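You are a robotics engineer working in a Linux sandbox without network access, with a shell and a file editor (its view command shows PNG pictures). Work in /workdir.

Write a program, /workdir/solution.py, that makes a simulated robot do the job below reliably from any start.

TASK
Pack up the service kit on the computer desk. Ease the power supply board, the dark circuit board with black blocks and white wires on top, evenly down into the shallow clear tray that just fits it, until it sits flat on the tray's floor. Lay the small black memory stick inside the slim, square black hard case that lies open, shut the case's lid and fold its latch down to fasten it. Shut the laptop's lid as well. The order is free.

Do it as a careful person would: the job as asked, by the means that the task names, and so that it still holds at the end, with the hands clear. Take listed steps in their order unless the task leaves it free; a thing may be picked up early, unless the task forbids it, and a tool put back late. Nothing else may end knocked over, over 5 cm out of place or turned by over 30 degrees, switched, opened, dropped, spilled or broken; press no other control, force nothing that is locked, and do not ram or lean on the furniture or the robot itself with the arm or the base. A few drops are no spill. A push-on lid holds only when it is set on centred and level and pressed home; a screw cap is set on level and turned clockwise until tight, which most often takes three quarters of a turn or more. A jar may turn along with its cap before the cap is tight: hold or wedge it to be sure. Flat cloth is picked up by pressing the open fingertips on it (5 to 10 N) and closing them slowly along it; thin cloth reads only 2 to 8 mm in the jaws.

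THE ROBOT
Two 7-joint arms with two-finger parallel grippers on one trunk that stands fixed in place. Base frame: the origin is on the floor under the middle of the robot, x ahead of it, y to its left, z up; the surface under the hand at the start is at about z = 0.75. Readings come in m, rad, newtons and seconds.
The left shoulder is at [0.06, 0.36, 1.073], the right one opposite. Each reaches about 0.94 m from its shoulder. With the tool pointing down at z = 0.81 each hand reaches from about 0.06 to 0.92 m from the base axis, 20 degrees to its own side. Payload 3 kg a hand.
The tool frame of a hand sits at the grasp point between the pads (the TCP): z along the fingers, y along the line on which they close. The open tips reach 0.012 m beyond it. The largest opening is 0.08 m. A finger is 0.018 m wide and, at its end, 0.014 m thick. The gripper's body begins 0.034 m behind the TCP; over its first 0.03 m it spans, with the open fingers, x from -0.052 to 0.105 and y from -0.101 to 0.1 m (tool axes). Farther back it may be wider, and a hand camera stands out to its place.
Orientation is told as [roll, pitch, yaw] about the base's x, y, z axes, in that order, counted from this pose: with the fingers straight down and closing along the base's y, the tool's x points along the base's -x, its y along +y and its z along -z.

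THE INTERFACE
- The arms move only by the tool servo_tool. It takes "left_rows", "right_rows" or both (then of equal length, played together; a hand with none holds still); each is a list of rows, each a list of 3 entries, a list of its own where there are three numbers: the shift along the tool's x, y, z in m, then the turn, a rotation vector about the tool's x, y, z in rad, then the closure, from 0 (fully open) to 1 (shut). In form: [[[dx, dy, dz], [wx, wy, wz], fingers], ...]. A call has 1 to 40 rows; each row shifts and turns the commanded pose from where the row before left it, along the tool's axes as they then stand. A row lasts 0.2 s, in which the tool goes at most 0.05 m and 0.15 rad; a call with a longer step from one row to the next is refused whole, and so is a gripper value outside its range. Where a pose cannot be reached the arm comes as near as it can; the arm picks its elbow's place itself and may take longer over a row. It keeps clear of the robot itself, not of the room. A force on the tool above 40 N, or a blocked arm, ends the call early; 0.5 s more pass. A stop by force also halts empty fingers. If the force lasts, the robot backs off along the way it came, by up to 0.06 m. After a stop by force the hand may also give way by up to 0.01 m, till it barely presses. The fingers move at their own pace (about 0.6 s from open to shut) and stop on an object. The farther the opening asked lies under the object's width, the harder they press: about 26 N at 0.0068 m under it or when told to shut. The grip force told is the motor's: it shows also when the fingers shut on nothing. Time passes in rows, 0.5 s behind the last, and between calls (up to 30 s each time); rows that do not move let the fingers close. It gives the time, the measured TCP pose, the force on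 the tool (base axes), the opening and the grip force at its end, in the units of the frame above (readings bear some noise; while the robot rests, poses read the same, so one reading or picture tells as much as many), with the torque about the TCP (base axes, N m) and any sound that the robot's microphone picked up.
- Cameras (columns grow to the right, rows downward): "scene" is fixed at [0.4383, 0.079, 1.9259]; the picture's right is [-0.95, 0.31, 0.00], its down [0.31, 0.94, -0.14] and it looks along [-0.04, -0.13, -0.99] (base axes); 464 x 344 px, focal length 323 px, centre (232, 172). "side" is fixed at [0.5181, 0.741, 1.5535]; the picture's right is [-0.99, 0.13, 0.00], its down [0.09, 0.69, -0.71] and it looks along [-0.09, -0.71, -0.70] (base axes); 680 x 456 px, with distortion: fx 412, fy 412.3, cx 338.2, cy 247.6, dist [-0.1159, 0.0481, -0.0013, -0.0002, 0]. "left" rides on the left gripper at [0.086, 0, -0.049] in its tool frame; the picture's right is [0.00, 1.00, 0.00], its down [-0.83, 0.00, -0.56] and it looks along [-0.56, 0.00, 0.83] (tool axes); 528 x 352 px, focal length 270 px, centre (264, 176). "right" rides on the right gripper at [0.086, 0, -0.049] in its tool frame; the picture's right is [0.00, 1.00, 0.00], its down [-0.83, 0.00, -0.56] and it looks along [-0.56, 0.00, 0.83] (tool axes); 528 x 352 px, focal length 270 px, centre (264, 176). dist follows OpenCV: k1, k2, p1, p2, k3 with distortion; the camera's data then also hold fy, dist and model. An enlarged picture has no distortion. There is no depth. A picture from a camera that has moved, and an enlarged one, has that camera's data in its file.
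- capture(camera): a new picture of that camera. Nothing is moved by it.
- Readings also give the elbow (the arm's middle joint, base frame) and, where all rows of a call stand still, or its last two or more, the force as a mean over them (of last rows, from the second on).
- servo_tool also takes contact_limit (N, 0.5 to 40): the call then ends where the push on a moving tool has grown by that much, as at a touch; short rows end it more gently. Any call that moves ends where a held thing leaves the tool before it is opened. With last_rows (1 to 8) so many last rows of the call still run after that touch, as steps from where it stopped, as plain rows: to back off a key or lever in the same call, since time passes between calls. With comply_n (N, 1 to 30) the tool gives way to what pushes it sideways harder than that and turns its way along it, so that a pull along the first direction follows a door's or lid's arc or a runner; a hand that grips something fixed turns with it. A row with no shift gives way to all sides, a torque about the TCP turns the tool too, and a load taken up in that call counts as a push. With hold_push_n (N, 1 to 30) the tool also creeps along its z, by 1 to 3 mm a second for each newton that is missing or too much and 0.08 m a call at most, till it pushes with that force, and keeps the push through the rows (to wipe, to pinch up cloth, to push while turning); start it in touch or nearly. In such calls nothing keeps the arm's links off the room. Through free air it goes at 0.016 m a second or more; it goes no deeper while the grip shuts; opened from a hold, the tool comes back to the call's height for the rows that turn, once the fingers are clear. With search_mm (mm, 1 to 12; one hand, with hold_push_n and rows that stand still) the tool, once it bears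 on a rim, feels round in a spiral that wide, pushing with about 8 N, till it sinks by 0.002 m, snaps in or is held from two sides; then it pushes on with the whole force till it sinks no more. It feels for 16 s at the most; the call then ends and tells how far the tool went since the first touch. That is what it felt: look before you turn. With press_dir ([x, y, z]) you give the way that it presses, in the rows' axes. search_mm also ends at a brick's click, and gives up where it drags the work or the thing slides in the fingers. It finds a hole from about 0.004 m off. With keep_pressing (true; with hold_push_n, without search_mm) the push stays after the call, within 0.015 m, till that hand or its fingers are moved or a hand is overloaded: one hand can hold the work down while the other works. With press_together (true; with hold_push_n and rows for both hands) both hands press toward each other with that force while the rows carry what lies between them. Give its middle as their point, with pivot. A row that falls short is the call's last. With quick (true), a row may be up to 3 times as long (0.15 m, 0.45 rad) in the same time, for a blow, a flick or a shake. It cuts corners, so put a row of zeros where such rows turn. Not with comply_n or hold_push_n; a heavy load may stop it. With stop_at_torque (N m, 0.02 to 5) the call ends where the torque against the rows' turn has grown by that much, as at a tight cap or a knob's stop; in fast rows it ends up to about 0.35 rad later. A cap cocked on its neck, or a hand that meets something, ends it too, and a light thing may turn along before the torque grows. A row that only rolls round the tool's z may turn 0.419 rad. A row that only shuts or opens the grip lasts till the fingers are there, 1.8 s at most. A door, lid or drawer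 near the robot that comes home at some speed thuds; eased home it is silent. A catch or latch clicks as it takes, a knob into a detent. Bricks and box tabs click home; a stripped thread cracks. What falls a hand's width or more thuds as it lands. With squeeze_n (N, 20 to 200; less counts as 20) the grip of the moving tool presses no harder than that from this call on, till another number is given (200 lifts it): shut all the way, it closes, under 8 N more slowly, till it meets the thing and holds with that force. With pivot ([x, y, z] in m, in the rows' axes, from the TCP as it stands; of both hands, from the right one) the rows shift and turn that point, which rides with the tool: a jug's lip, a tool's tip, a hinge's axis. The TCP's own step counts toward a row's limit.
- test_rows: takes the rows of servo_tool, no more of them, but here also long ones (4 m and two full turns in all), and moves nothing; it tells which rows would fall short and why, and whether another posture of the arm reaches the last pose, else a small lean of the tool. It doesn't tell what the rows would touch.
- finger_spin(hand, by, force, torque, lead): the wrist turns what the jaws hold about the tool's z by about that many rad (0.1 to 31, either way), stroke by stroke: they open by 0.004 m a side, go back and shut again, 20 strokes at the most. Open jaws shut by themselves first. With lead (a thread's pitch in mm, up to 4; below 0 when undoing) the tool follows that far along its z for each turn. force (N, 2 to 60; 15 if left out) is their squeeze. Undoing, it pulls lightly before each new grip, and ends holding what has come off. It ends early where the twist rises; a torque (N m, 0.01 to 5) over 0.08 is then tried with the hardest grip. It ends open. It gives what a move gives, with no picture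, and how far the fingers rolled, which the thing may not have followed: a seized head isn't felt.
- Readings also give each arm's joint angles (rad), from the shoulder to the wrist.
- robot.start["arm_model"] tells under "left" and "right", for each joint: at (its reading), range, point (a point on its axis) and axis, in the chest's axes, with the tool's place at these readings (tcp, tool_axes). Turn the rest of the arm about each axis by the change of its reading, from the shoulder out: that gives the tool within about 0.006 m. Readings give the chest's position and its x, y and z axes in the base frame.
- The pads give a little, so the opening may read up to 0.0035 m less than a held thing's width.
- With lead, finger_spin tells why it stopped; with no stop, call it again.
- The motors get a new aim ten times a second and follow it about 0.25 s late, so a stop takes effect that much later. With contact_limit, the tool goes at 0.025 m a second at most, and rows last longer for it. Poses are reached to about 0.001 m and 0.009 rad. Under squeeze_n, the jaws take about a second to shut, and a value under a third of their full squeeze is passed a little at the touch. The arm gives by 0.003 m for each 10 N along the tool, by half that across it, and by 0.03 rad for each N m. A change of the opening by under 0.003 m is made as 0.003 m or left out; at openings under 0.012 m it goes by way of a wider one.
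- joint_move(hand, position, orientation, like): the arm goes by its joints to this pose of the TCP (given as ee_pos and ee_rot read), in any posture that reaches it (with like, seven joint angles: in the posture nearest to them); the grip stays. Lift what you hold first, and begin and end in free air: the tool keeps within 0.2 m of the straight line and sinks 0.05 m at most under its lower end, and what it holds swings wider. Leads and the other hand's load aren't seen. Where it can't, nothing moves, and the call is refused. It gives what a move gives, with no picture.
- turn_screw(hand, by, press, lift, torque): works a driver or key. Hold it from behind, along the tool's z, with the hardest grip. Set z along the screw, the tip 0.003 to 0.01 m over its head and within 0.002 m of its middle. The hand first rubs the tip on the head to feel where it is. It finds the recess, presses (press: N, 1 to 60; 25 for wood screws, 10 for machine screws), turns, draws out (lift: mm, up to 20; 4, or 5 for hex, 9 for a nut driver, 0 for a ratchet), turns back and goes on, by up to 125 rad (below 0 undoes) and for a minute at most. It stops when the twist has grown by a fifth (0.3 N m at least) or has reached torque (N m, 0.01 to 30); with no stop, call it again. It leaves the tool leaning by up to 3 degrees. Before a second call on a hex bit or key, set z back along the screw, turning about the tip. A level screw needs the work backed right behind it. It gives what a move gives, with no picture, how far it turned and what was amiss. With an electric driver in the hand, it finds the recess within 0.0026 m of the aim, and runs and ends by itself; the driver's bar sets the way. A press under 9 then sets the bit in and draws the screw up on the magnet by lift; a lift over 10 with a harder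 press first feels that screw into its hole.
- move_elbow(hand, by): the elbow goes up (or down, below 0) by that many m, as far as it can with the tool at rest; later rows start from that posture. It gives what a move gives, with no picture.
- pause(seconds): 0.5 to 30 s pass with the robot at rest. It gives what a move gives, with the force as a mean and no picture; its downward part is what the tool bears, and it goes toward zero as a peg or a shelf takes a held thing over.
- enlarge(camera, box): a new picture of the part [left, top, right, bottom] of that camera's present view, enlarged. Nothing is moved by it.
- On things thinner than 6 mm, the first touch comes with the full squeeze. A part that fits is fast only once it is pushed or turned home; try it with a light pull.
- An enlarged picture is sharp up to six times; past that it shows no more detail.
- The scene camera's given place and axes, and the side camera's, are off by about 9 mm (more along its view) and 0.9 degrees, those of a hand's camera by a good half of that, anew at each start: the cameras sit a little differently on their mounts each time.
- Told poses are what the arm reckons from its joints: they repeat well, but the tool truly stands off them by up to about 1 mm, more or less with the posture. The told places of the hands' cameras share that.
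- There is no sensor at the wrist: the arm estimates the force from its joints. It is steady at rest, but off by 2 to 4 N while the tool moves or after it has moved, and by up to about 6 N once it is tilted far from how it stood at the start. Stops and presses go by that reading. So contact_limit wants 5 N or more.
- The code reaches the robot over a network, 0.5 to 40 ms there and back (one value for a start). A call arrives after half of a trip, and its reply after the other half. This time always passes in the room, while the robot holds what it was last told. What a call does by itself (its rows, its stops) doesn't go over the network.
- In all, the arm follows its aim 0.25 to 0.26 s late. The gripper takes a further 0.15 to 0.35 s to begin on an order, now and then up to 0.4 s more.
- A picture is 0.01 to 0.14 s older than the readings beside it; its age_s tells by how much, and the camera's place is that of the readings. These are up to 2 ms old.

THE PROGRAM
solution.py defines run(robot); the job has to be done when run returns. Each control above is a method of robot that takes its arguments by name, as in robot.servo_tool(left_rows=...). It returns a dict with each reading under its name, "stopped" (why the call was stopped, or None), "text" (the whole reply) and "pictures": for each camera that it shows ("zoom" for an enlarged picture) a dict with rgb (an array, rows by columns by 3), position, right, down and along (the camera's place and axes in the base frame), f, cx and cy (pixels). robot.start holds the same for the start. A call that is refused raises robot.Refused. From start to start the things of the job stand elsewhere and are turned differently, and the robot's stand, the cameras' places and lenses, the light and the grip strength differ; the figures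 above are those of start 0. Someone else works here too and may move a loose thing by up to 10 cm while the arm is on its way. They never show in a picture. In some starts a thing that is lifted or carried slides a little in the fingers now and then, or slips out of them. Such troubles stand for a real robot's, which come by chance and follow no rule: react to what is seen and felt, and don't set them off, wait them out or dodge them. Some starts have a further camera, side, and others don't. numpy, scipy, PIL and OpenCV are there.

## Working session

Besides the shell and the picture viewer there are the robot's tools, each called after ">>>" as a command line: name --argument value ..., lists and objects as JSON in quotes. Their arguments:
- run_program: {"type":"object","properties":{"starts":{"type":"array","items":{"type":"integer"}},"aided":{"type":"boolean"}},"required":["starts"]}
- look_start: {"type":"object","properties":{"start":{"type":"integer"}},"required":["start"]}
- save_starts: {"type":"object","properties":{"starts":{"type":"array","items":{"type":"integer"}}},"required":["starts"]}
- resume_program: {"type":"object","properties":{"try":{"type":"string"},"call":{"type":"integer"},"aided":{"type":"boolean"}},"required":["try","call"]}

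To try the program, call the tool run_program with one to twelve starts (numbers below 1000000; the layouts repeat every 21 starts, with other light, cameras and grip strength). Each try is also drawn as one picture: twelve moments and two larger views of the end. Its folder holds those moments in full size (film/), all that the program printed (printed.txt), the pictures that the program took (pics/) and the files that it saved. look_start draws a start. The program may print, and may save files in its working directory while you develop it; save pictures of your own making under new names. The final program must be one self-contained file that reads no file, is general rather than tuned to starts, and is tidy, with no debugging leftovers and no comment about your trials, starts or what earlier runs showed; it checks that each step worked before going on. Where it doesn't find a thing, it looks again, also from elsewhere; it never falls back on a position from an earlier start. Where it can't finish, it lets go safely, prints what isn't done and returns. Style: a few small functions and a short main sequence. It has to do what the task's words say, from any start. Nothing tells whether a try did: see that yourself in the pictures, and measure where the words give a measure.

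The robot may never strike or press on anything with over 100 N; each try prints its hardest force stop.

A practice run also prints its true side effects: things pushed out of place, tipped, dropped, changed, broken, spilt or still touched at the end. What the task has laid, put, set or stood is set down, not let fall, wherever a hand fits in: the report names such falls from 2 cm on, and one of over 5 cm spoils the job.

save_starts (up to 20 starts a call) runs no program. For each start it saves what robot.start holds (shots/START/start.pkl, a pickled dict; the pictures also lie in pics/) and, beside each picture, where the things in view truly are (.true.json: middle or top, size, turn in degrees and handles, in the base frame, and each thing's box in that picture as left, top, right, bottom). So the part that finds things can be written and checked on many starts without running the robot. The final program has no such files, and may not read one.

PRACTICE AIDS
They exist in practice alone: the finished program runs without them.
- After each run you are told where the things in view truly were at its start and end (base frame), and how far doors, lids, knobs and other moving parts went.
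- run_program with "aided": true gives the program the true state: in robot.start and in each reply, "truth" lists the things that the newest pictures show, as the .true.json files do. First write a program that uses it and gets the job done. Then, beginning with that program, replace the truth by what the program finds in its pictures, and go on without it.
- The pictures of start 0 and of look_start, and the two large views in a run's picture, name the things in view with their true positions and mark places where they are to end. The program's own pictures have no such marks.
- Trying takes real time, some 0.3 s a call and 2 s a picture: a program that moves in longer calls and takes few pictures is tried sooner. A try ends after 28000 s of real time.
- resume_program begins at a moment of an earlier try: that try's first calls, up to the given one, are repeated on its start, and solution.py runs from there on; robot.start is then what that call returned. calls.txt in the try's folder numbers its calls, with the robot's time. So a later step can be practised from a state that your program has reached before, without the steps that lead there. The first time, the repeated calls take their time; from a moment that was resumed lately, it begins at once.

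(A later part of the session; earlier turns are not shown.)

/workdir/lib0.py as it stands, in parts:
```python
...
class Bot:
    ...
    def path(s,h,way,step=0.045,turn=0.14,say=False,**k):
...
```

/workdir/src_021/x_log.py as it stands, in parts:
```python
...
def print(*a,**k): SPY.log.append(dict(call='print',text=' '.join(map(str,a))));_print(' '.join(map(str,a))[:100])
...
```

View /workdir/runs/022_start422/film.png

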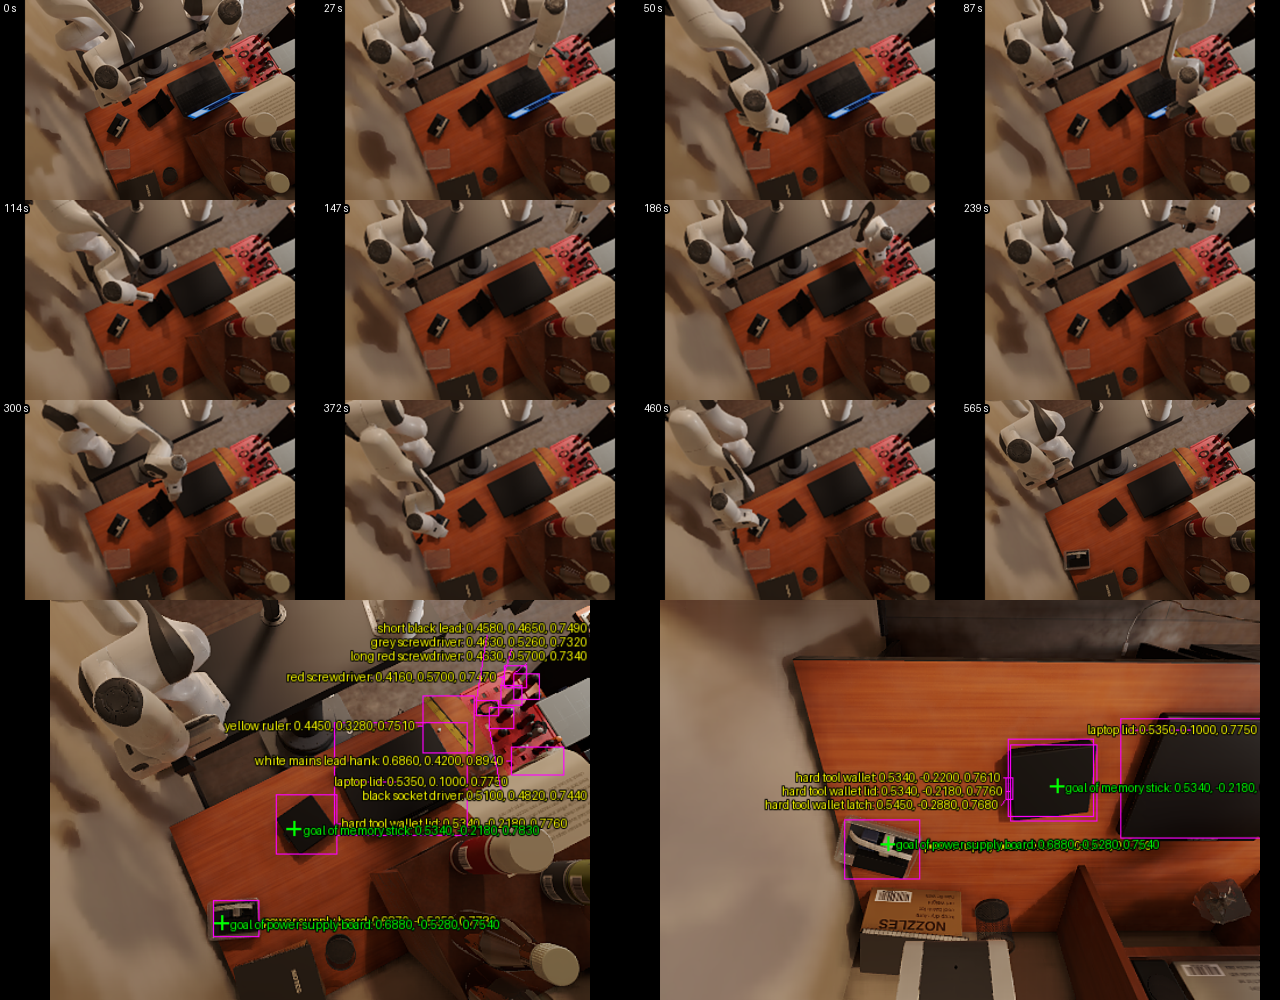

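View /workdir/runs/022_start421/film.png

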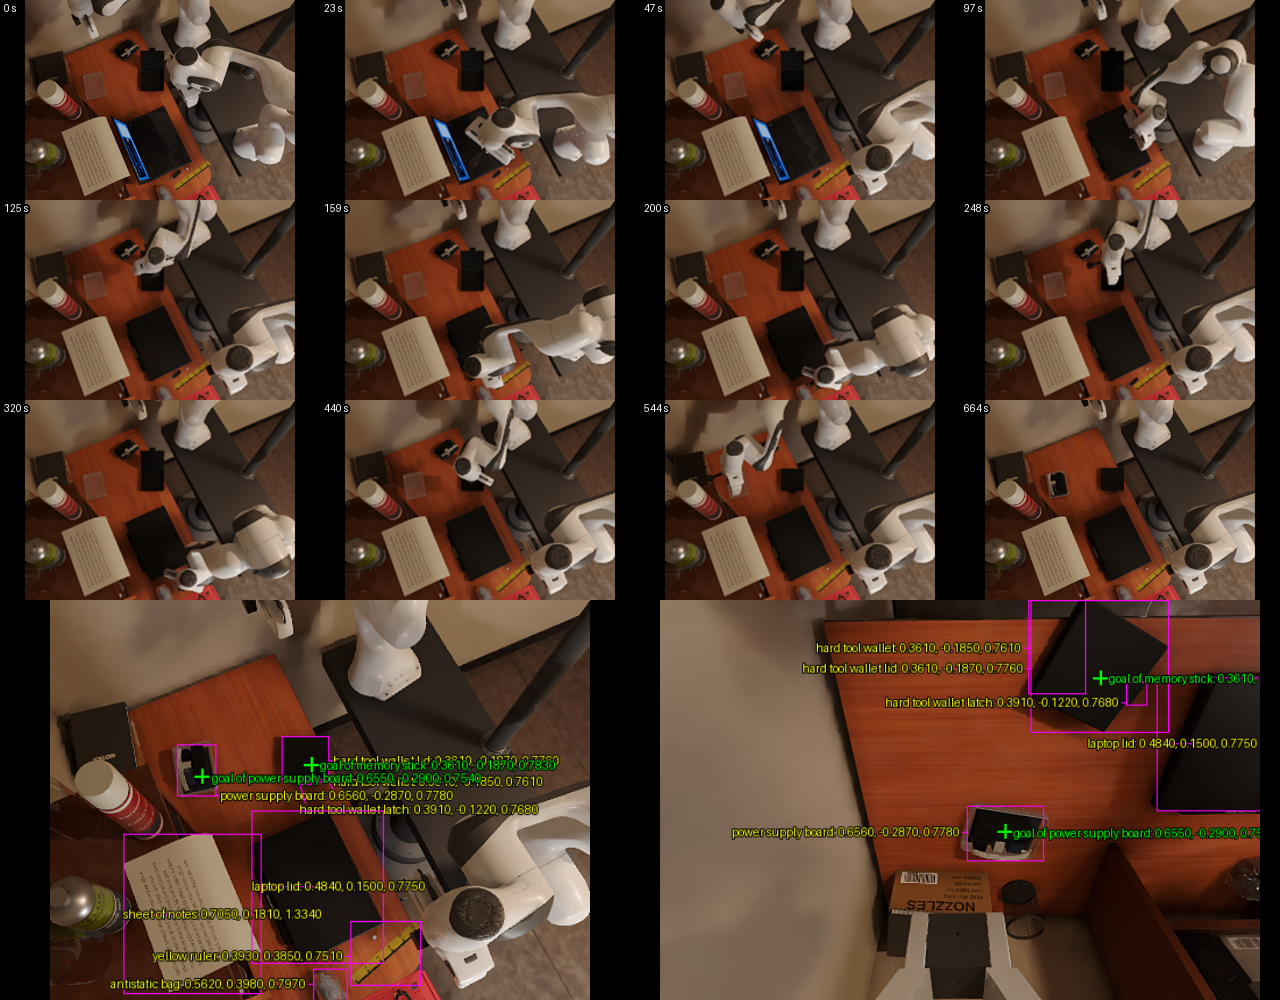

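```bash
cd /workdir && cat runs/022_start422/printed.txt; echo ---; cat runs/022_start421/printed.txt; echo ---; grep -n "did not come to rest" -B60 -A25 solution.py | sed -n 1,170p; tail -150 runs/022_start422/calls.txt | cut -c1-200 | head -150
```

```text
seat_board: the board did not come to rest where it should
---
stow_stick: the hand has no room at the stick
---
756-        arm.grip(opening)
757-    return [thing.frame @ pose for pose in poses]
758-
759-
760-def slide(desk, arm, thing, offset):
761-    """Draws a thing over the desk under the shut fingertips."""
762-    local = offset @ thing.frame[:3, :3]
763-    spot, options = apply(thing.patch.frame, thing.patch.half * local / norm(local)), []
764-    for yaw, lean in itertools.product(around(12), leans(8, 0.25, 0.5)):
765-        hand = tool(0, 0, 0, yaw, *lean)
766-        press = shift(*spot - fingertip(hand)) @ hand
767-        options.append((20 * norm(lean), 0, [*descent(press, 0.1), shift(*local) @ press]))
768-    above, start, _ = approach(desk, arm, thing, options)
769-    arm.move(above, shift(z=0.02) @ start)
770-    if abs(arm.touch(start)) < 0.005:
771-        arm.servo([shift(*offset) @ arm.pose], 0.003, hold_push_n=6)
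772-    arm.rise(0.1)
773-    desk.find(thing)
774-
775-
776-def make_room(desk, arm, thing, options, *without):
777-    """If no option leaves the hand room, slides the thing a little way to where one does."""
778-    if desk.choose(arm, thing, options, *without):
779-        return
780-    others, shifts = arm.obstacles(thing, *without), {}
781-    for way in around(16):
782-        for length in np.arange(0.012, thing.leeway, 0.009):
783-            offset = length * np.array([np.cos(way), np.sin(way), 0])
784-            moved = thing.at(shift(*offset) @ thing.frame)
785-            gap = min(other.distance(apply(moved.frame, thing.parts[0].grid)).min() for other in arm.obstacles(thing))
786-            if gap < 0 or desk.top.distance([*moved.place[:2], DESK]) > -0.012:
787-                break
788-            shifts.update({cost + 250 * length: offset for cost, _, _ in arm.rank(moved, options, others)})
789-    if not shifts:
790-        raise Failed(f"the hand has no room at the {thing.name}")
791-    slide(desk, arm, thing, shifts[min(shifts)])
792-
793-
794-def pick(desk, arm, thing, options):
795-    """Grips a thing; returns the picture of it in the fingers."""
796-    above, grasp = approach(desk, arm, thing, options)
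797-    arm.move(above, grasp @ shift(z=-0.04))
798-    desk.confirm(arm, thing)
799-    arm.servo([grasp], 0.003, contact_limit=6)
800-    if (arm.pose - grasp)[2, 3] > 0.003:
801-        raise Failed(f"the fingers met something on their way to the {thing.name}")
802-    arm.grip(0, squeeze_n=40)
803-    if abs(arm.read("width") - thing.width) > 0.005:
804-        raise Failed(f"the fingers missed the {thing.name}")
805-    arm.load, arm.hold, arm.source = thing, inv(grasp) @ thing.frame, grasp
806-    arm.hold[1, 3] = 0
807-    held = arm.look()
808-    arm.rise(0.015)
809-    return held
810-
811-
812-def put(arm, pose, tolerance):
813-    """Lowers the load till it bears, and lets go of it if it stands as low as it should."""
814-    arm.move(shift(z=(arm.pose - pose)[2, 3]) @ pose, shift(z=0.028) @ pose, step=0.015)
815-    if not -0.005 < arm.touch(pose) < tolerance:
816:        raise Failed(f"the {arm.load.name} did not come to rest where it should")
817-    let_go(arm)
818-
819-
820-def let_go(arm):
821-    arm.load = None
822-    arm.grip(min(0.08, arm.read("width") + 0.007))
823-    arm.rise(0.1)
824-
825-
826-def recover(arm):
827-    """Takes a load back, sets down whatever is in the fingers, and lifts the hand clear."""
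828-    with contextlib.suppress(Failed):
829-        if arm.load:
830-            arm.rise(max(0.005, 0.035 - (arm.pose - arm.source)[2, 3]))
831-            arm.travel(shift(z=0.035) @ arm.source)
832-    arm.load = None
833-    arm.grip(arm.opening)       # after a slip the fingers are still closing
834-    if arm.opening == 0 and arm.read("width") > 0.002:
835-        arm.touch(shift(z=DESK + 0.02 - arm.pose[2, 3]) @ arm.pose)
836-        let_go(arm)
837-    elif arm.pose[2, 3] < DESK + 0.1:
838-        arm.rise(0.1)
839-
840-
841-# ---------------------------------------------------------------- the steps
283 388.7 s joint_move
284 390.6 s servo_tool
285 392.5 s servo_tool
286 393.7 s joint_move
287 395.5 s servo_tool
288 396.5 s pause
289 396.5 s capture
290 397.6 s servo_tool
291 399.3 s servo_tool
292 400.6 s servo_tool
293 401.8 s servo_tool
294 403.1 s servo_tool
295 405.0 s servo_tool
296 406.9 s servo_tool
297 408.9 s servo_tool
298 410.2 s joint_move
299 412.1 s servo_tool
300 413.6 s servo_tool
301 415.0 s joint_move
302 416.1 s servo_tool
303 418.4 s servo_tool
304 419.9 s servo_tool
305 421.2 s servo_tool
306 421.3 s test_rows
307 423.1 s servo_tool
308 424.1 s pause
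309 424.1 s capture
310 424.2 s test_rows
311 426.3 s servo_tool
312 427.5 s joint_move
313 429.0 s servo_tool
314 430.0 s pause
315 430.0 s capture
316 430.1 s test_rows
317 432.0 s servo_tool
318 433.6 s servo_tool
319 434.6 s pause
320 434.6 s capture
321 434.6 s test_rows
322 436.6 s servo_tool
323 437.7 s joint_move
324 439.6 s servo_tool
325 440.3 s servo_tool
326 441.3 s pause
327 441.3 s capture
328 442.6 s test_rows
329 444.4 s servo_tool
330 445.4 s pause
331 445.4 s capture
332 445.5 s test_rows
333 447.4 s servo_tool
334 449.3 s servo_tool
335 450.6 s servo_tool
336 451.6 s pause
337 451.6 s capture
338 451.8 s test_rows
339 453.7 s servo_tool
340 454.6 s servo_tool
341 455.6 s pause
342 455.6 s capture
343 455.7 s test_rows
344 457.6 s servo_tool
345 459.1 s servo_tool
346 460.2 s joint_move
347 461.2 s pause
348 461.2 s capture
349 467.5 s test_rows
350 467.6 s test_rows
351 467.7 s test_rows
352 469.4 s servo_tool
353 470.4 s pause
354 470.4 s capture
355 471.6 s servo_tool
356 472.7 s servo_tool
357 473.7 s pause
358 473.7 s capture
359 477.0 s servo_tool
360 478.5 s servo_tool
361 479.5 s pause
362 479.5 s capture
363 480.5 s servo_tool
364 481.5 s pause
365 481.5 s capture
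366 482.4 s test_rows
367 485.0 s servo_tool
368 486.9 s servo_tool
369 488.1 s joint_move
370 490.0 s servo_tool
371 491.9 s servo_tool
372 493.1 s joint_move
373 494.8 s servo_tool
374 495.8 s pause
375 495.8 s capture
376 496.9 s servo_tool
377 498.6 s servo_tool
378 500.9 s servo_tool
379 502.2 s servo_tool
380 503.5 s servo_tool
381 503.5 s test_rows
382 504.7 s servo_tool
383 505.7 s pause
384 505.7 s capture
385 505.9 s test_rows
386 507.8 s servo_tool
387 509.7 s servo_tool
388 511.8 s servo_tool
389 512.9 s servo_tool
390 513.9 s pause
391 513.9 s capture
392 514.0 s test_rows
393 515.9 s servo_tool
394 516.8 s servo_tool
395 517.8 s pause
396 517.8 s capture
397 523.5 s test_rows
398 525.5 s servo_tool
399 526.9 s joint_move
400 528.4 s servo_tool
401 529.4 s joint_move
402 530.4 s pause
403 530.4 s capture
404 530.5 s test_rows
405 532.4 s servo_tool
406 533.4 s joint_move
407 534.9 s servo_tool
408 535.9 s pause
409 535.9 s capture
410 536.0 s test_rows
411 538.0 s servo_tool
412 539.0 s joint_move
413 540.5 s servo_tool
414 541.5 s pause
415 541.5 s capture
416 541.6 s test_rows
417 543.6 s servo_tool
418 545.1 s servo_tool
419 546.1 s pause
420 546.1 s capture
421 548.6 s test_rows
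422 548.7 s test_rows
423 550.4 s servo_tool
424 551.5 s joint_move
425 552.5 s pause
426 552.5 s capture
427 554.7 s servo_tool
428 555.8 s servo_tool
429 560.1 s servo_tool
430 561.4 s servo_tool
431 563.4 s servo_tool
432 564.9 s servo_tool
```

```bash
cd /workdir && ls runs/022_start422/pics | grep png | tail -22; sed -n 841,976p solution.py
```

```text
326_right.png
347_right.png
353_right.png
358_right.png
366_right.png
370_right.png
376_right.png
381_right.png
388_right.png
394_right.png
398_right.png
402_right.png
405_right.png
416_right.png
425_right.png
433_right.png
438_right.png
445_right.png
451_right.png
458_right.png
463_right.png
469_right.png
# ---------------------------------------------------------------- the steps

def lids_cross(desk):
    """Whether the case's open lid stands in the way of the laptop's."""
    sweep = desk.laptop.at(desk.laptop.frame, parts=[laptop_parts(angle)[1] for angle in range(0, 101, 5)])
    return desk.case.place is not None and any(
        sweep.distance(apply(desk.case.frame, part.grid)).min() < 0.005 for part in desk.case.parts)


def shut_laptop(desk):
    laptop, arm = desk.laptop, desk.left
    arcs = [[tool(*apply(laptop_lid(angle), [-0.192 - 0.0003 * angle, y, 0.022]), lean_y=-0.45)
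             for angle in np.linspace(103.5, 4, 11)] for y in (0, 0.05, 0.1)]
    options = [(arc[0][1, 3], 0, [shift(z=0.045) @ arc[0], *arc]) for arc in arcs]
    above, hook, *arc = approach(desk, arm, laptop, options)
    arm.move(above, hook, contact_limit=8)
    arm.move(*arc, step=0.012)
    if not arm.meets(0.029):
        raise Failed("the laptop's lid does not lie on its base")
    arm.rise(0.15)
    laptop.parts = SHUT_LAPTOP


def stow_stick(desk):
    stick, case = desk.stick, desk.case
    grasps = [(0.015 / (opening - 0.018), opening, descent(tool(0, y, 0.0145, yaw), 0.1))
              for opening in (0.04, 0.032, 0.026) for y in (-0.004, 0.006) for yaw in (-PI / 2, PI / 2)]
    places = [(20 * abs(y), 0.028, descent(tool(0, y, 0.0175, yaw), 0.035))
              for y in (0, -0.01, -0.02) for yaw in around(12)]
    relays = [(abs(y) - 100 * x, 0.026, descent(tool(x, y, 0.0145, yaw), 0.045))
              for x in (-0.265, -0.275) for y in (0, 0.06) for yaw in around(8)]
    front = Thing("front of the desk", [], place=desk.laptop.place)
    for _ in range(3):
        views = desk.find(case)
        if case.parts is not OPEN_CASE:
            raise Failed("the case does not lie open")
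        if locate_plug(stick, views, Box((-60, 60), (-58, 62), (3, 3), case.frame)):
            return
        desk.find(stick)
        arm = desk.right if desk.right.rank(stick, grasps, desk.right.obstacles(stick)) else desk.left
        make_room(desk, arm, stick, grasps)
        direct = arm is desk.right or desk.choose(arm, case, places)
        pick(desk, arm, stick, grasps)
        put(arm, approach(desk, arm, *((case, places) if direct else (front, relays)))[-1], 0.012)
    raise Failed("the stick is not seen in the case")


def shut_case(desk):
    case, arm, options = desk.case, desk.right, []
    for x, yaw, lean in itertools.product((-0.04, 0.04), around(4), leans(4, 0.25, 0.5)):
        arc = [tool(*apply(case_lid(angle), [x, -0.11 - 0.0002 * angle, 0.022]), yaw, *lean)
               for angle in np.linspace(118, 5, 8)]
        options.append((4 * norm(lean), 0, [arc[0] @ shift(z=-0.05), *arc]))
    desk.find(case)
    above, behind, *arc = approach(desk, arm, case, options)
    arm.move(above, behind, contact_limit=6)
    arm.move(*arc, step=0.012)
    if not arm.meets(0.03):
        raise Failed("the case's lid does not lie on its rim")
    arm.rise(0.1)
    case.parts = SHUT_CASE


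def fasten_latch(desk):
    case, arm = desk.case, desk.right
    stroke = (-0.079, 0.12), (-0.079, 0.05), (-0.079, 0.017), (-0.068, 0.017)
    options = [(cost, 0, [tool(0, y - half, z, yaw) for y, z in stroke])
               for yaw, half, cost in zip(around(4), (0.014, 0.007) * 2, (0, -1) * 2)]
    desk.find(case)
    make_room(desk, arm, case, options)
    above, over, down, home = approach(desk, arm, case, options)
    arm.move(above, over)
    arm.move(down, home, down, step=0.003)
    if "click" not in (arm.reply.get("heard") or ""):
        raise Failed("the latch did not click")
    arm.rise(0.1)


def seat_board(desk):
    board, tray, arm = desk.board, desk.tray, desk.right
    grasps = [(500 * z, 0.08, descent(tool(-0.009, 0, z, yaw), 0.1)) for yaw in (0, PI) for z in (0.034, 0.037)]

    def places(grasp):
        return [(0, 0.08, descent(placed(z=TRAY_FLOOR, yaw=yaw) @ grasp, 0.035)) for yaw in (0, PI)]

    def check_hold():
        if drift(board, held, arm.look()) > 6:
            raise Failed("the board slid in the fingers")

    def seated():
        return (abs(apply(inv(tray.frame) @ board.frame, board.parts[0].corners)) < (0.077, 0.057, 0.017)).all()

    desk.find(tray)
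    desk.find(board)
    if seated():
        return
    make_room(desk, arm, tray, places(grasps[0][2][1]), board)
    make_room(desk, arm, board, grasps)
    held = pick(desk, arm, board, grasps)
    check_hold()
    seat = approach(desk, arm, tray, places(inv(arm.hold)))[-1]
    check_hold()
    put(arm, seat, 0.005)
    desk.find(board, tray)
    if not seated():
        raise Failed("the board does not sit flat in the tray")


def attempt(desk, step):
    """Tries a step a few times, leaving the hands free after each failure; tells whether it worked."""
    for _ in range(4):
        try:
            step(desk)
            return True
        except (Failed, desk.left.robot.Refused) as trouble:
            print(f"{step.__name__}: {trouble}")
            for arm in desk.arms:
                with contextlib.suppress(Failed, arm.robot.Refused):
                    recover(arm)
    return False


def run(robot):
    desk = Desk(robot)
    waits_for = {shut_laptop: None, stow_stick: None, shut_case: stow_stick, seat_board: None, fasten_latch: shut_case}
    if attempt(desk, Desk.survey):
        if lids_cross(desk):
            waits_for[shut_laptop] = shut_case
        for step in list(waits_for) * 3:
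            if step in waits_for and waits_for[step] not in waits_for and attempt(desk, step):
                del waits_for[step]
    for arm in desk.arms:
        with contextlib.suppress(Failed):
            arm.park()
    for step in waits_for:
        print("Not done:", step.__name__.replace("_", " the "))
```

```bash
cd /workdir && grep -n "class Arm" solution.py && sed -n "$(grep -n 'class Arm' solution.py | cut -d: -f1),+190p" solution.py
```

```text
448:class Arm:
class Arm:
    def __init__(self, robot, name, things):
        self.robot, self.name, self.things, self.reply = robot, name, things, robot.start
        self.side = 1 if name == "left" else -1
        self.shoulder = np.array([0.06, 0.36 * self.side, 1.073])
        self.mount, self.opening = Mount(), 0.0
        self.load = self.hold = self.source = None      # the held thing, its frame in the tool's, where it was taken

    def read(self, key):
        return self.reply[f"{self.name}_{key}"]

    @property
    def pose(self):
        return shift(*self.read("ee_pos")) @ turn(*Rotation.from_euler("xyz", self.read("ee_rot")).as_rotvec()) @ DOWN

    def heading(self, pose):
        """The yaw at which the wrist stands in the middle of its range."""
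        return np.arctan2(*(pose[:3, 3] - self.shoulder)[1::-1]) - self.side * PI / 4

    def coordinates(self, pose):
        """The arguments of tool() for a pose, with the yaw that lies within the wrist's range."""
        place, middle = place_of(pose @ DOWN), self.heading(pose)
        place[3] = middle + wrap(place[3] - middle)
        return place

    def arm_balls(self, pose):
        """Balls along the forearm and round the elbow, which stands over the line from shoulder to wrist."""
        wrist = apply(pose, WRIST)
        ahead = (wrist - self.shoulder) * [1, 1, 0]
        length, height = norm(ahead) - 0.088, wrist[2] - self.shoulder[2]
        span = np.hypot(length, height)
        angle = np.arctan2(height, length) + np.arccos(
            np.clip((UPPER_ARM ** 2 + span ** 2 - FOREARM ** 2) / (2 * UPPER_ARM * span), -1, 1))
        elbow = self.shoulder + UPPER_ARM * (np.cos(angle) * ahead / norm(ahead) + [0, 0, np.sin(angle)])
        return np.c_[np.linspace(wrist, elbow, 5)[1:], [0.06, 0.06, 0.07, 0.14]]

    def look(self):
        self.reply = self.robot.pause(seconds=0.5)
        finger = apply(shift(y=self.read("width") / 2), FINGER)
        return View(self.robot.capture(camera=self.name)["pictures"][self.name], self.mount,
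                    [apply(self.pose, finger * [1, side, 1]) for side in (-1, 1)])

    def rows(self, poses, length, angle):
        way = steps([self.pose, *poses], length, angle)
        changes = [inv(start) @ end for start, end in zip(way, way[1:])]
        return [[change[:3, 3].tolist(), rotation(change).tolist(), 1 - self.opening / 0.08] for change in changes]

    def reaches(self, poses):
        reply = self.robot.test_rows(**{f"{self.name}_rows": self.rows(poses, 1.0, 1.5)})
        return not reply.get(f"{self.name} hand would fall short")

    def servo(self, poses, step, **options):
        """Plays the way through the poses and tells why it stopped early, if it did."""
        rows = self.rows(poses, step, 0.14)
        for first in range(0, len(rows), 40):
            self.reply = self.robot.servo_tool(**{f"{self.name}_rows": rows[first:first + 40]}, **options)
            if self.load:
                self.load.place = place_of(self.pose @ self.hold)
                if abs(self.read("width") - self.load.width) > 0.007:
                    lost, self.load = self.load, None
                    raise Failed(f"the {lost.name} slipped out of the fingers")
            if self.reply["stopped"]:
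                return self.reply["stopped"]

    def move(self, *poses, step=0.04, **options):
        stopped = self.servo(poses, step, **options)
        if stopped or norm((self.pose - poses[-1])[:3, 3]) > 0.008:
            raise Failed(f"the {self.name} hand did not arrive ({stopped})")

    def rise(self, height):
        self.servo([shift(z=height) @ self.pose], 0.008 if self.load else 0.025)

    def touch(self, pose, force=6):
        """Feels its way down to just past the pose; returns how far above it something was met."""
        stopped = self.servo([shift(z=0.006) @ pose], 0.004, contact_limit=force)
        if not stopped:
            self.servo([shift(z=-0.008) @ pose], 0.0012, contact_limit=force)
        return (self.pose - pose)[2, 3]

    def meets(self, height):
        """Whether the shut fingertips, feeling their way down, meet something at that height over the desk."""
        return abs(self.touch(shift(z=DESK + height - fingertip(self.pose)[2]) @ self.pose, force=8)) < 0.004

    def grip(self, opening, **options):
        self.opening = opening
        self.reply = self.robot.servo_tool(**{f"{self.name}_rows": [[[0] * 3, [0] * 3, 1 - opening / 0.08]] * 3},
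                                           **options)

    def obstacles(self, *without):
        return [thing for thing in self.things if thing.place is not None and thing not in (self.load, *without)]

    def clearance(self, poses, opening, obstacles):
        """The least gap that hand, forearm and load leave to the obstacles on the way through the poses."""
        balls = hand_balls(opening)
        if self.load:
            balls = np.vstack([balls, np.pad(apply(self.hold, self.load.parts[0].grid), ((0, 0), (0, 1)))])
        balls = np.vstack([np.r_[np.c_[apply(pose, balls[:, :3]), balls[:, 3]], self.arm_balls(pose)]
                           for pose in steps(poses, 0.025, 0.25)])
        return min(((thing.distance(balls[:, :3]) - balls[:, 3]).min() for thing in obstacles), default=1.0)

    def stretch(self, pose):
        return norm(apply(pose, WRIST) - self.shoulder)

    def within_reach(self, poses, least=0):
        return all(least < self.stretch(pose) < STRETCHED
                   and abs(self.coordinates(pose)[3] - self.heading(pose)) < 2.7 for pose in poses)

    def route(self, goal):
        """The shortest free way to the goal. A load stays low and over the desk."""
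        def gap(*poses):
            return self.clearance(poses, self.opening, self.obstacles())

        start, end = self.coordinates(self.pose), self.coordinates(goal)
        wanted = min(0.01 if self.load else 0.025, gap(self.pose) - 0.003, gap(goal) - 0.003)
        nearest = min(start[0], end[0], self.things[0].place[0] + FRONT + 0.035 if self.load else 0.25)
        folded = min(FOLDED, self.stretch(self.pose), self.stretch(goal)) - 0.015
        for way in detours(start, end, 20 if self.load else 0):
            poses = [tool(*place) for place in way]
            if (way[:, 0].min() >= nearest and self.within_reach(poses[2:-2], folded)
                    and all(gap(*leg) >= wanted for leg in zip(poses, poses[1:]))):
                return poses[1:]
        raise Failed(f"the {self.name} hand has no free way")

    def tuck_elbow(self):
        """The elbow drifts sideways while the hand turns; this brings it back over the arm, clear of the wall."""
        joints = np.array(self.read("joint angles"))
        if abs(joints[2]) > 0.2:
            with contextlib.suppress(self.robot.Refused):
                self.reply = self.robot.joint_move(hand=self.name, position=self.read("ee_pos"),
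                                                   orientation=self.read("ee_rot"),
                                                   like=(joints * [1, 1, -1, 1, 1, 1, 1]).tolist())

    def travel(self, goal):
        step = 0.015 if self.load else 0.04
        way = steps([self.pose, *self.route(goal)], step * 0.9, 0.125)
        for first in range(1, len(way), 7):
            self.move(*way[first:first + 7], step=step)
            self.tuck_elbow()

    def park(self):
        home = tool(0.35, 0.38 * self.side, 1.17)
        if norm((self.pose - home)[:3, 3]) > 0.01:
            self.travel(home)

    def rank(self, thing, options, obstacles):
        """The options that leave the hand room, the cheapest and roomiest first.

        An option is (cost, opening, poses in the thing's frame). Its first two poses also clear the thing's lid."""
        lid = thing.at(thing.frame, parts=[part for part in thing.parts if part.corners[:, 2].max() > 0.06])
        ranked = []
        for cost, opening, local in options:
            poses = [thing.frame @ pose for pose in local]
            wrist, twist = self.coordinates(poses[0])[3] - [self.heading(poses[0]), self.coordinates(self.pose)[3]]
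            if self.within_reach(poses):
                gap = min(self.clearance(poses, opening, obstacles), self.clearance(poses[:2], opening, [lid]))
                strain = 0.2 * abs(twist) + 0.1 * wrist ** 2 + 100 * max(FOLDED - min(map(self.stretch, poses)), 0)
                if gap > 0.003:
                    ranked.append((cost + strain + 0.03 / min(gap, 0.03), opening, local))
        return sorted(ranked, key=lambda option: option[0])

    def choose(self, thing, options, *without):
        """The opening and poses of the best option that the arm can carry out, or None."""
        for _, opening, local in self.rank(thing, options, self.obstacles(thing, *without))[:12]:
            poses = [thing.frame @ pose for pose in local]
            with contextlib.suppress(Failed):
                if self.reaches(self.route(poses[0]) + poses[1:]):
                    return opening, local


# ---------------------------------------------------------------- finding

CAMERA, SIGHT = np.array([0.086, 0, -0.049]), np.array([-0.56, 0, 0.828])
SIDES = [(-0.15, 0.08, 0), (-0.08, -0.42, 0)]       # the middles of the desk's two halves, in the laptop's frame
SEEN = 0.62                                         # the least share of its outline that a thing has to show


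def viewpoint(y, yaw, pitch, distance):
    """The tool's pose at which its camera looks at a point on the y axis."""
    return shift(y=y) @ turn(z=yaw) @ turn(y=pitch) @ DOWN @ shift(*-(CAMERA + distance * SIGHT))


class Desk:
    """What is known about the things, and the two arms that look at them."""

    def __init__(self, robot):
        self.laptop = Thing("laptop", OPEN_LAPTOP, most_yaw=0.14)
        self.case = Thing("case", OPEN_CASE, ways=4, black=True, patch=Box((-30, 30), (-30, 30), (30, 30)))
        self.tray = Thing("tray", TRAY_PARTS, covers=False, patch=Box((-15, 15), (-15, 15), (4, 4)))
        self.board = Thing("board", BOARD_PARTS, ways=2, black=True, width=0.07, leeway=0.09,
                           patch=Box((-25, 5), (9, 21), (38, 38)))
        self.stick = Thing("stick", STICK_PARTS, ways=2, width=0.018, leeway=0.13,
```

```bash
cd /workdir && python3 -c "
from PIL import Image, ImageDraw
n=['353','358','366','370','376','381','388','394','398','402','405','416','425','433','438','445','451','458','463','469']
W,H=396,264
im=Image.new('RGB',(W*4,H*5))
for i,k in enumerate(n):
    p=Image.open(f'runs/022_start422/pics/{k}_right.png').convert('RGB').resize((W,H)).point(lambda v:int(255*(v/255)**0.7))
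    ImageDraw.Draw(p).text((4,4),k,fill='yellow')
    im.paste(p,(i%4*W,i//4*H))
im.save('/tmp/m422.png')
"; grep -n capture runs/022_start422/calls.txt | tail -22
```

```text
289:289 396.5 s capture
309:309 424.1 s capture
315:315 430.0 s capture
320:320 434.6 s capture
327:327 441.3 s capture
331:331 445.4 s capture
337:337 451.6 s capture
342:342 455.6 s capture
348:348 461.2 s capture
354:354 470.4 s capture
358:358 473.7 s capture
362:362 479.5 s capture
365:365 481.5 s capture
375:375 495.8 s capture
384:384 505.7 s capture
391:391 513.9 s capture
396:396 517.8 s capture
403:403 530.4 s capture
409:409 535.9 s capture
415:415 541.5 s capture
420:420 546.1 s capture
426:426 552.5 s capture
```

View /tmp/m422.png

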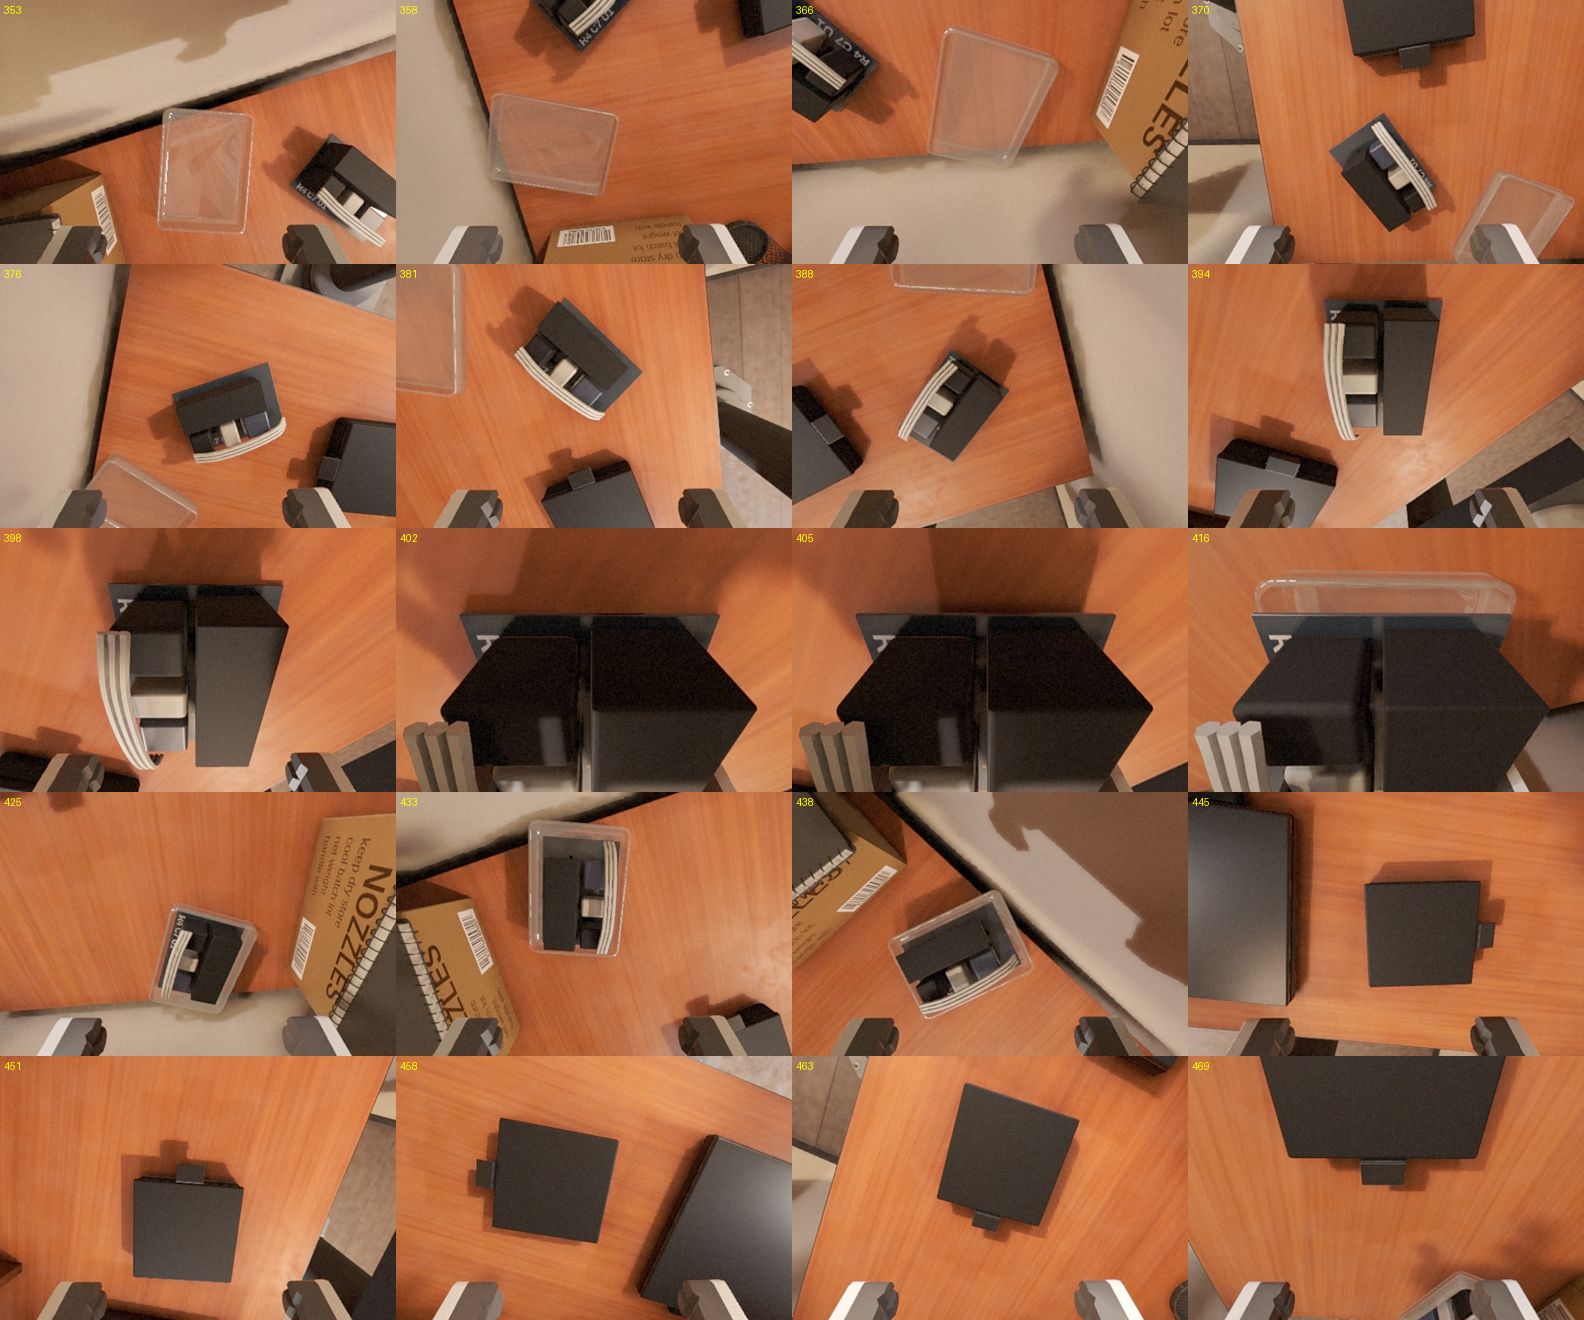

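```bash
cd /workdir && python3 -c "
from PIL import Image, ImageDraw
import glob,os
f=sorted(glob.glob('runs/022_start422/pics/*_right.png'))
f=[x for x in f if 250<int(os.path.basename(x)[:3])<=353][-16:]
W,H=396,264
im=Image.new('RGB',(W*4,H*4))
for i,k in enumerate(f):
    p=Image.open(k).convert('RGB').resize((W,H)).point(lambda v:int(255*(v/255)**0.7))
    ImageDraw.Draw(p).text((4,4),os.path.basename(k),fill='yellow')
    im.paste(p,(i%4*W,i//4*H))
im.save('/tmp/m422b.png')
"; sed -n 268,309p runs/022_start422/calls.txt | tr '\n' ';'
```

```text
268 369.9 s capture;269 371.7 s servo_tool;270 372.8 s servo_tool;271 373.8 s pause;272 373.8 s capture;273 377.2 s servo_tool;274 379.0 s servo_tool;275 380.0 s pause;276 380.0 s capture;277 380.9 s servo_tool;278 381.9 s pause;279 381.9 s capture;280 382.8 s test_rows;281 385.6 s servo_tool;282 387.5 s servo_tool;283 388.7 s joint_move;284 390.6 s servo_tool;285 392.5 s servo_tool;286 393.7 s joint_move;287 395.5 s servo_tool;288 396.5 s pause;289 396.5 s capture;290 397.6 s servo_tool;291 399.3 s servo_tool;292 400.6 s servo_tool;293 401.8 s servo_tool;294 403.1 s servo_tool;295 405.0 s servo_tool;296 406.9 s servo_tool;297 408.9 s servo_tool;298 410.2 s joint_move;299 412.1 s servo_tool;300 413.6 s servo_tool;301 415.0 s joint_move;302 416.1 s servo_tool;303 418.4 s servo_tool;304 419.9 s servo_tool;305 421.2 s servo_tool;306 421.3 s test_rows;307 423.1 s servo_tool;308 424.1 s pause;309 424.1 s capture;# notes (dev only)
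```

View /tmp/m422b.png

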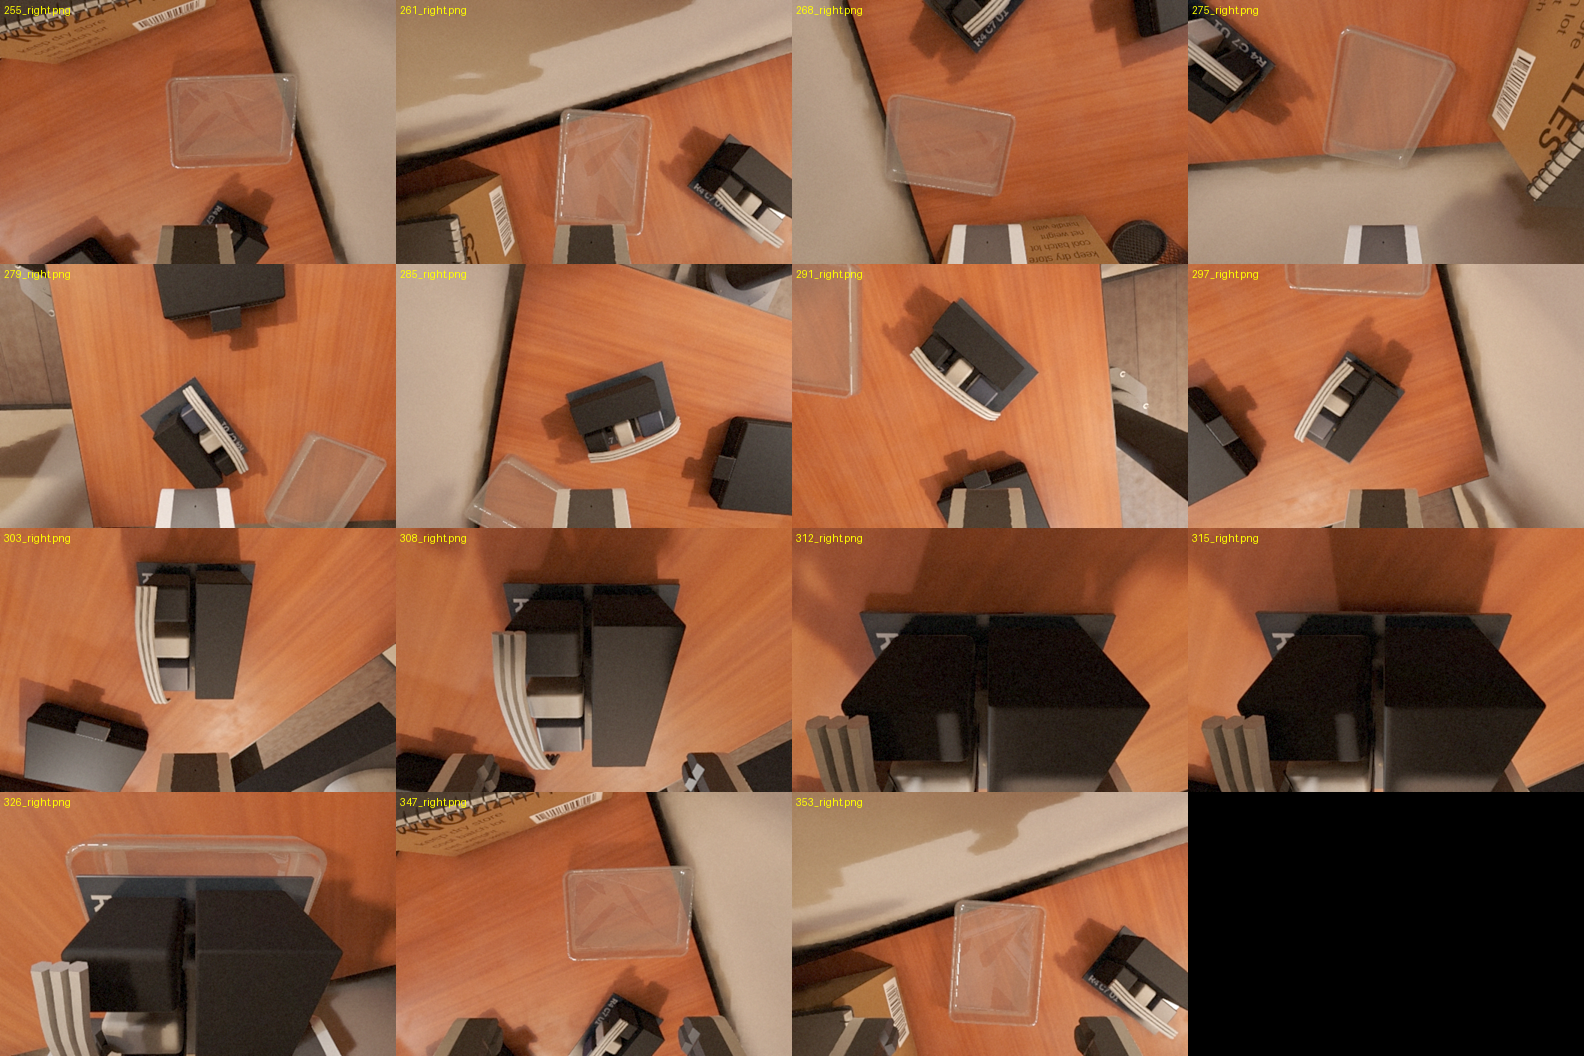

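```bash
cd /workdir && cmp solution.py solution_021.py && cat > solution.py <<'E'
def run(robot):
    s = robot.start
    print(s["stopped"], s["right_ee_pos"], s["right_ee_rot"], s["right_ft_force"], s["right_torque"], s["right_width"], s["right_elbow"])
    r = robot.capture(camera="right")
    t = r.get("truth")
    print([x for x in (t if isinstance(t, list) else t.items()) if "board" in str(x) or "tray" in str(x)])
E
```

```text
(no output)
```

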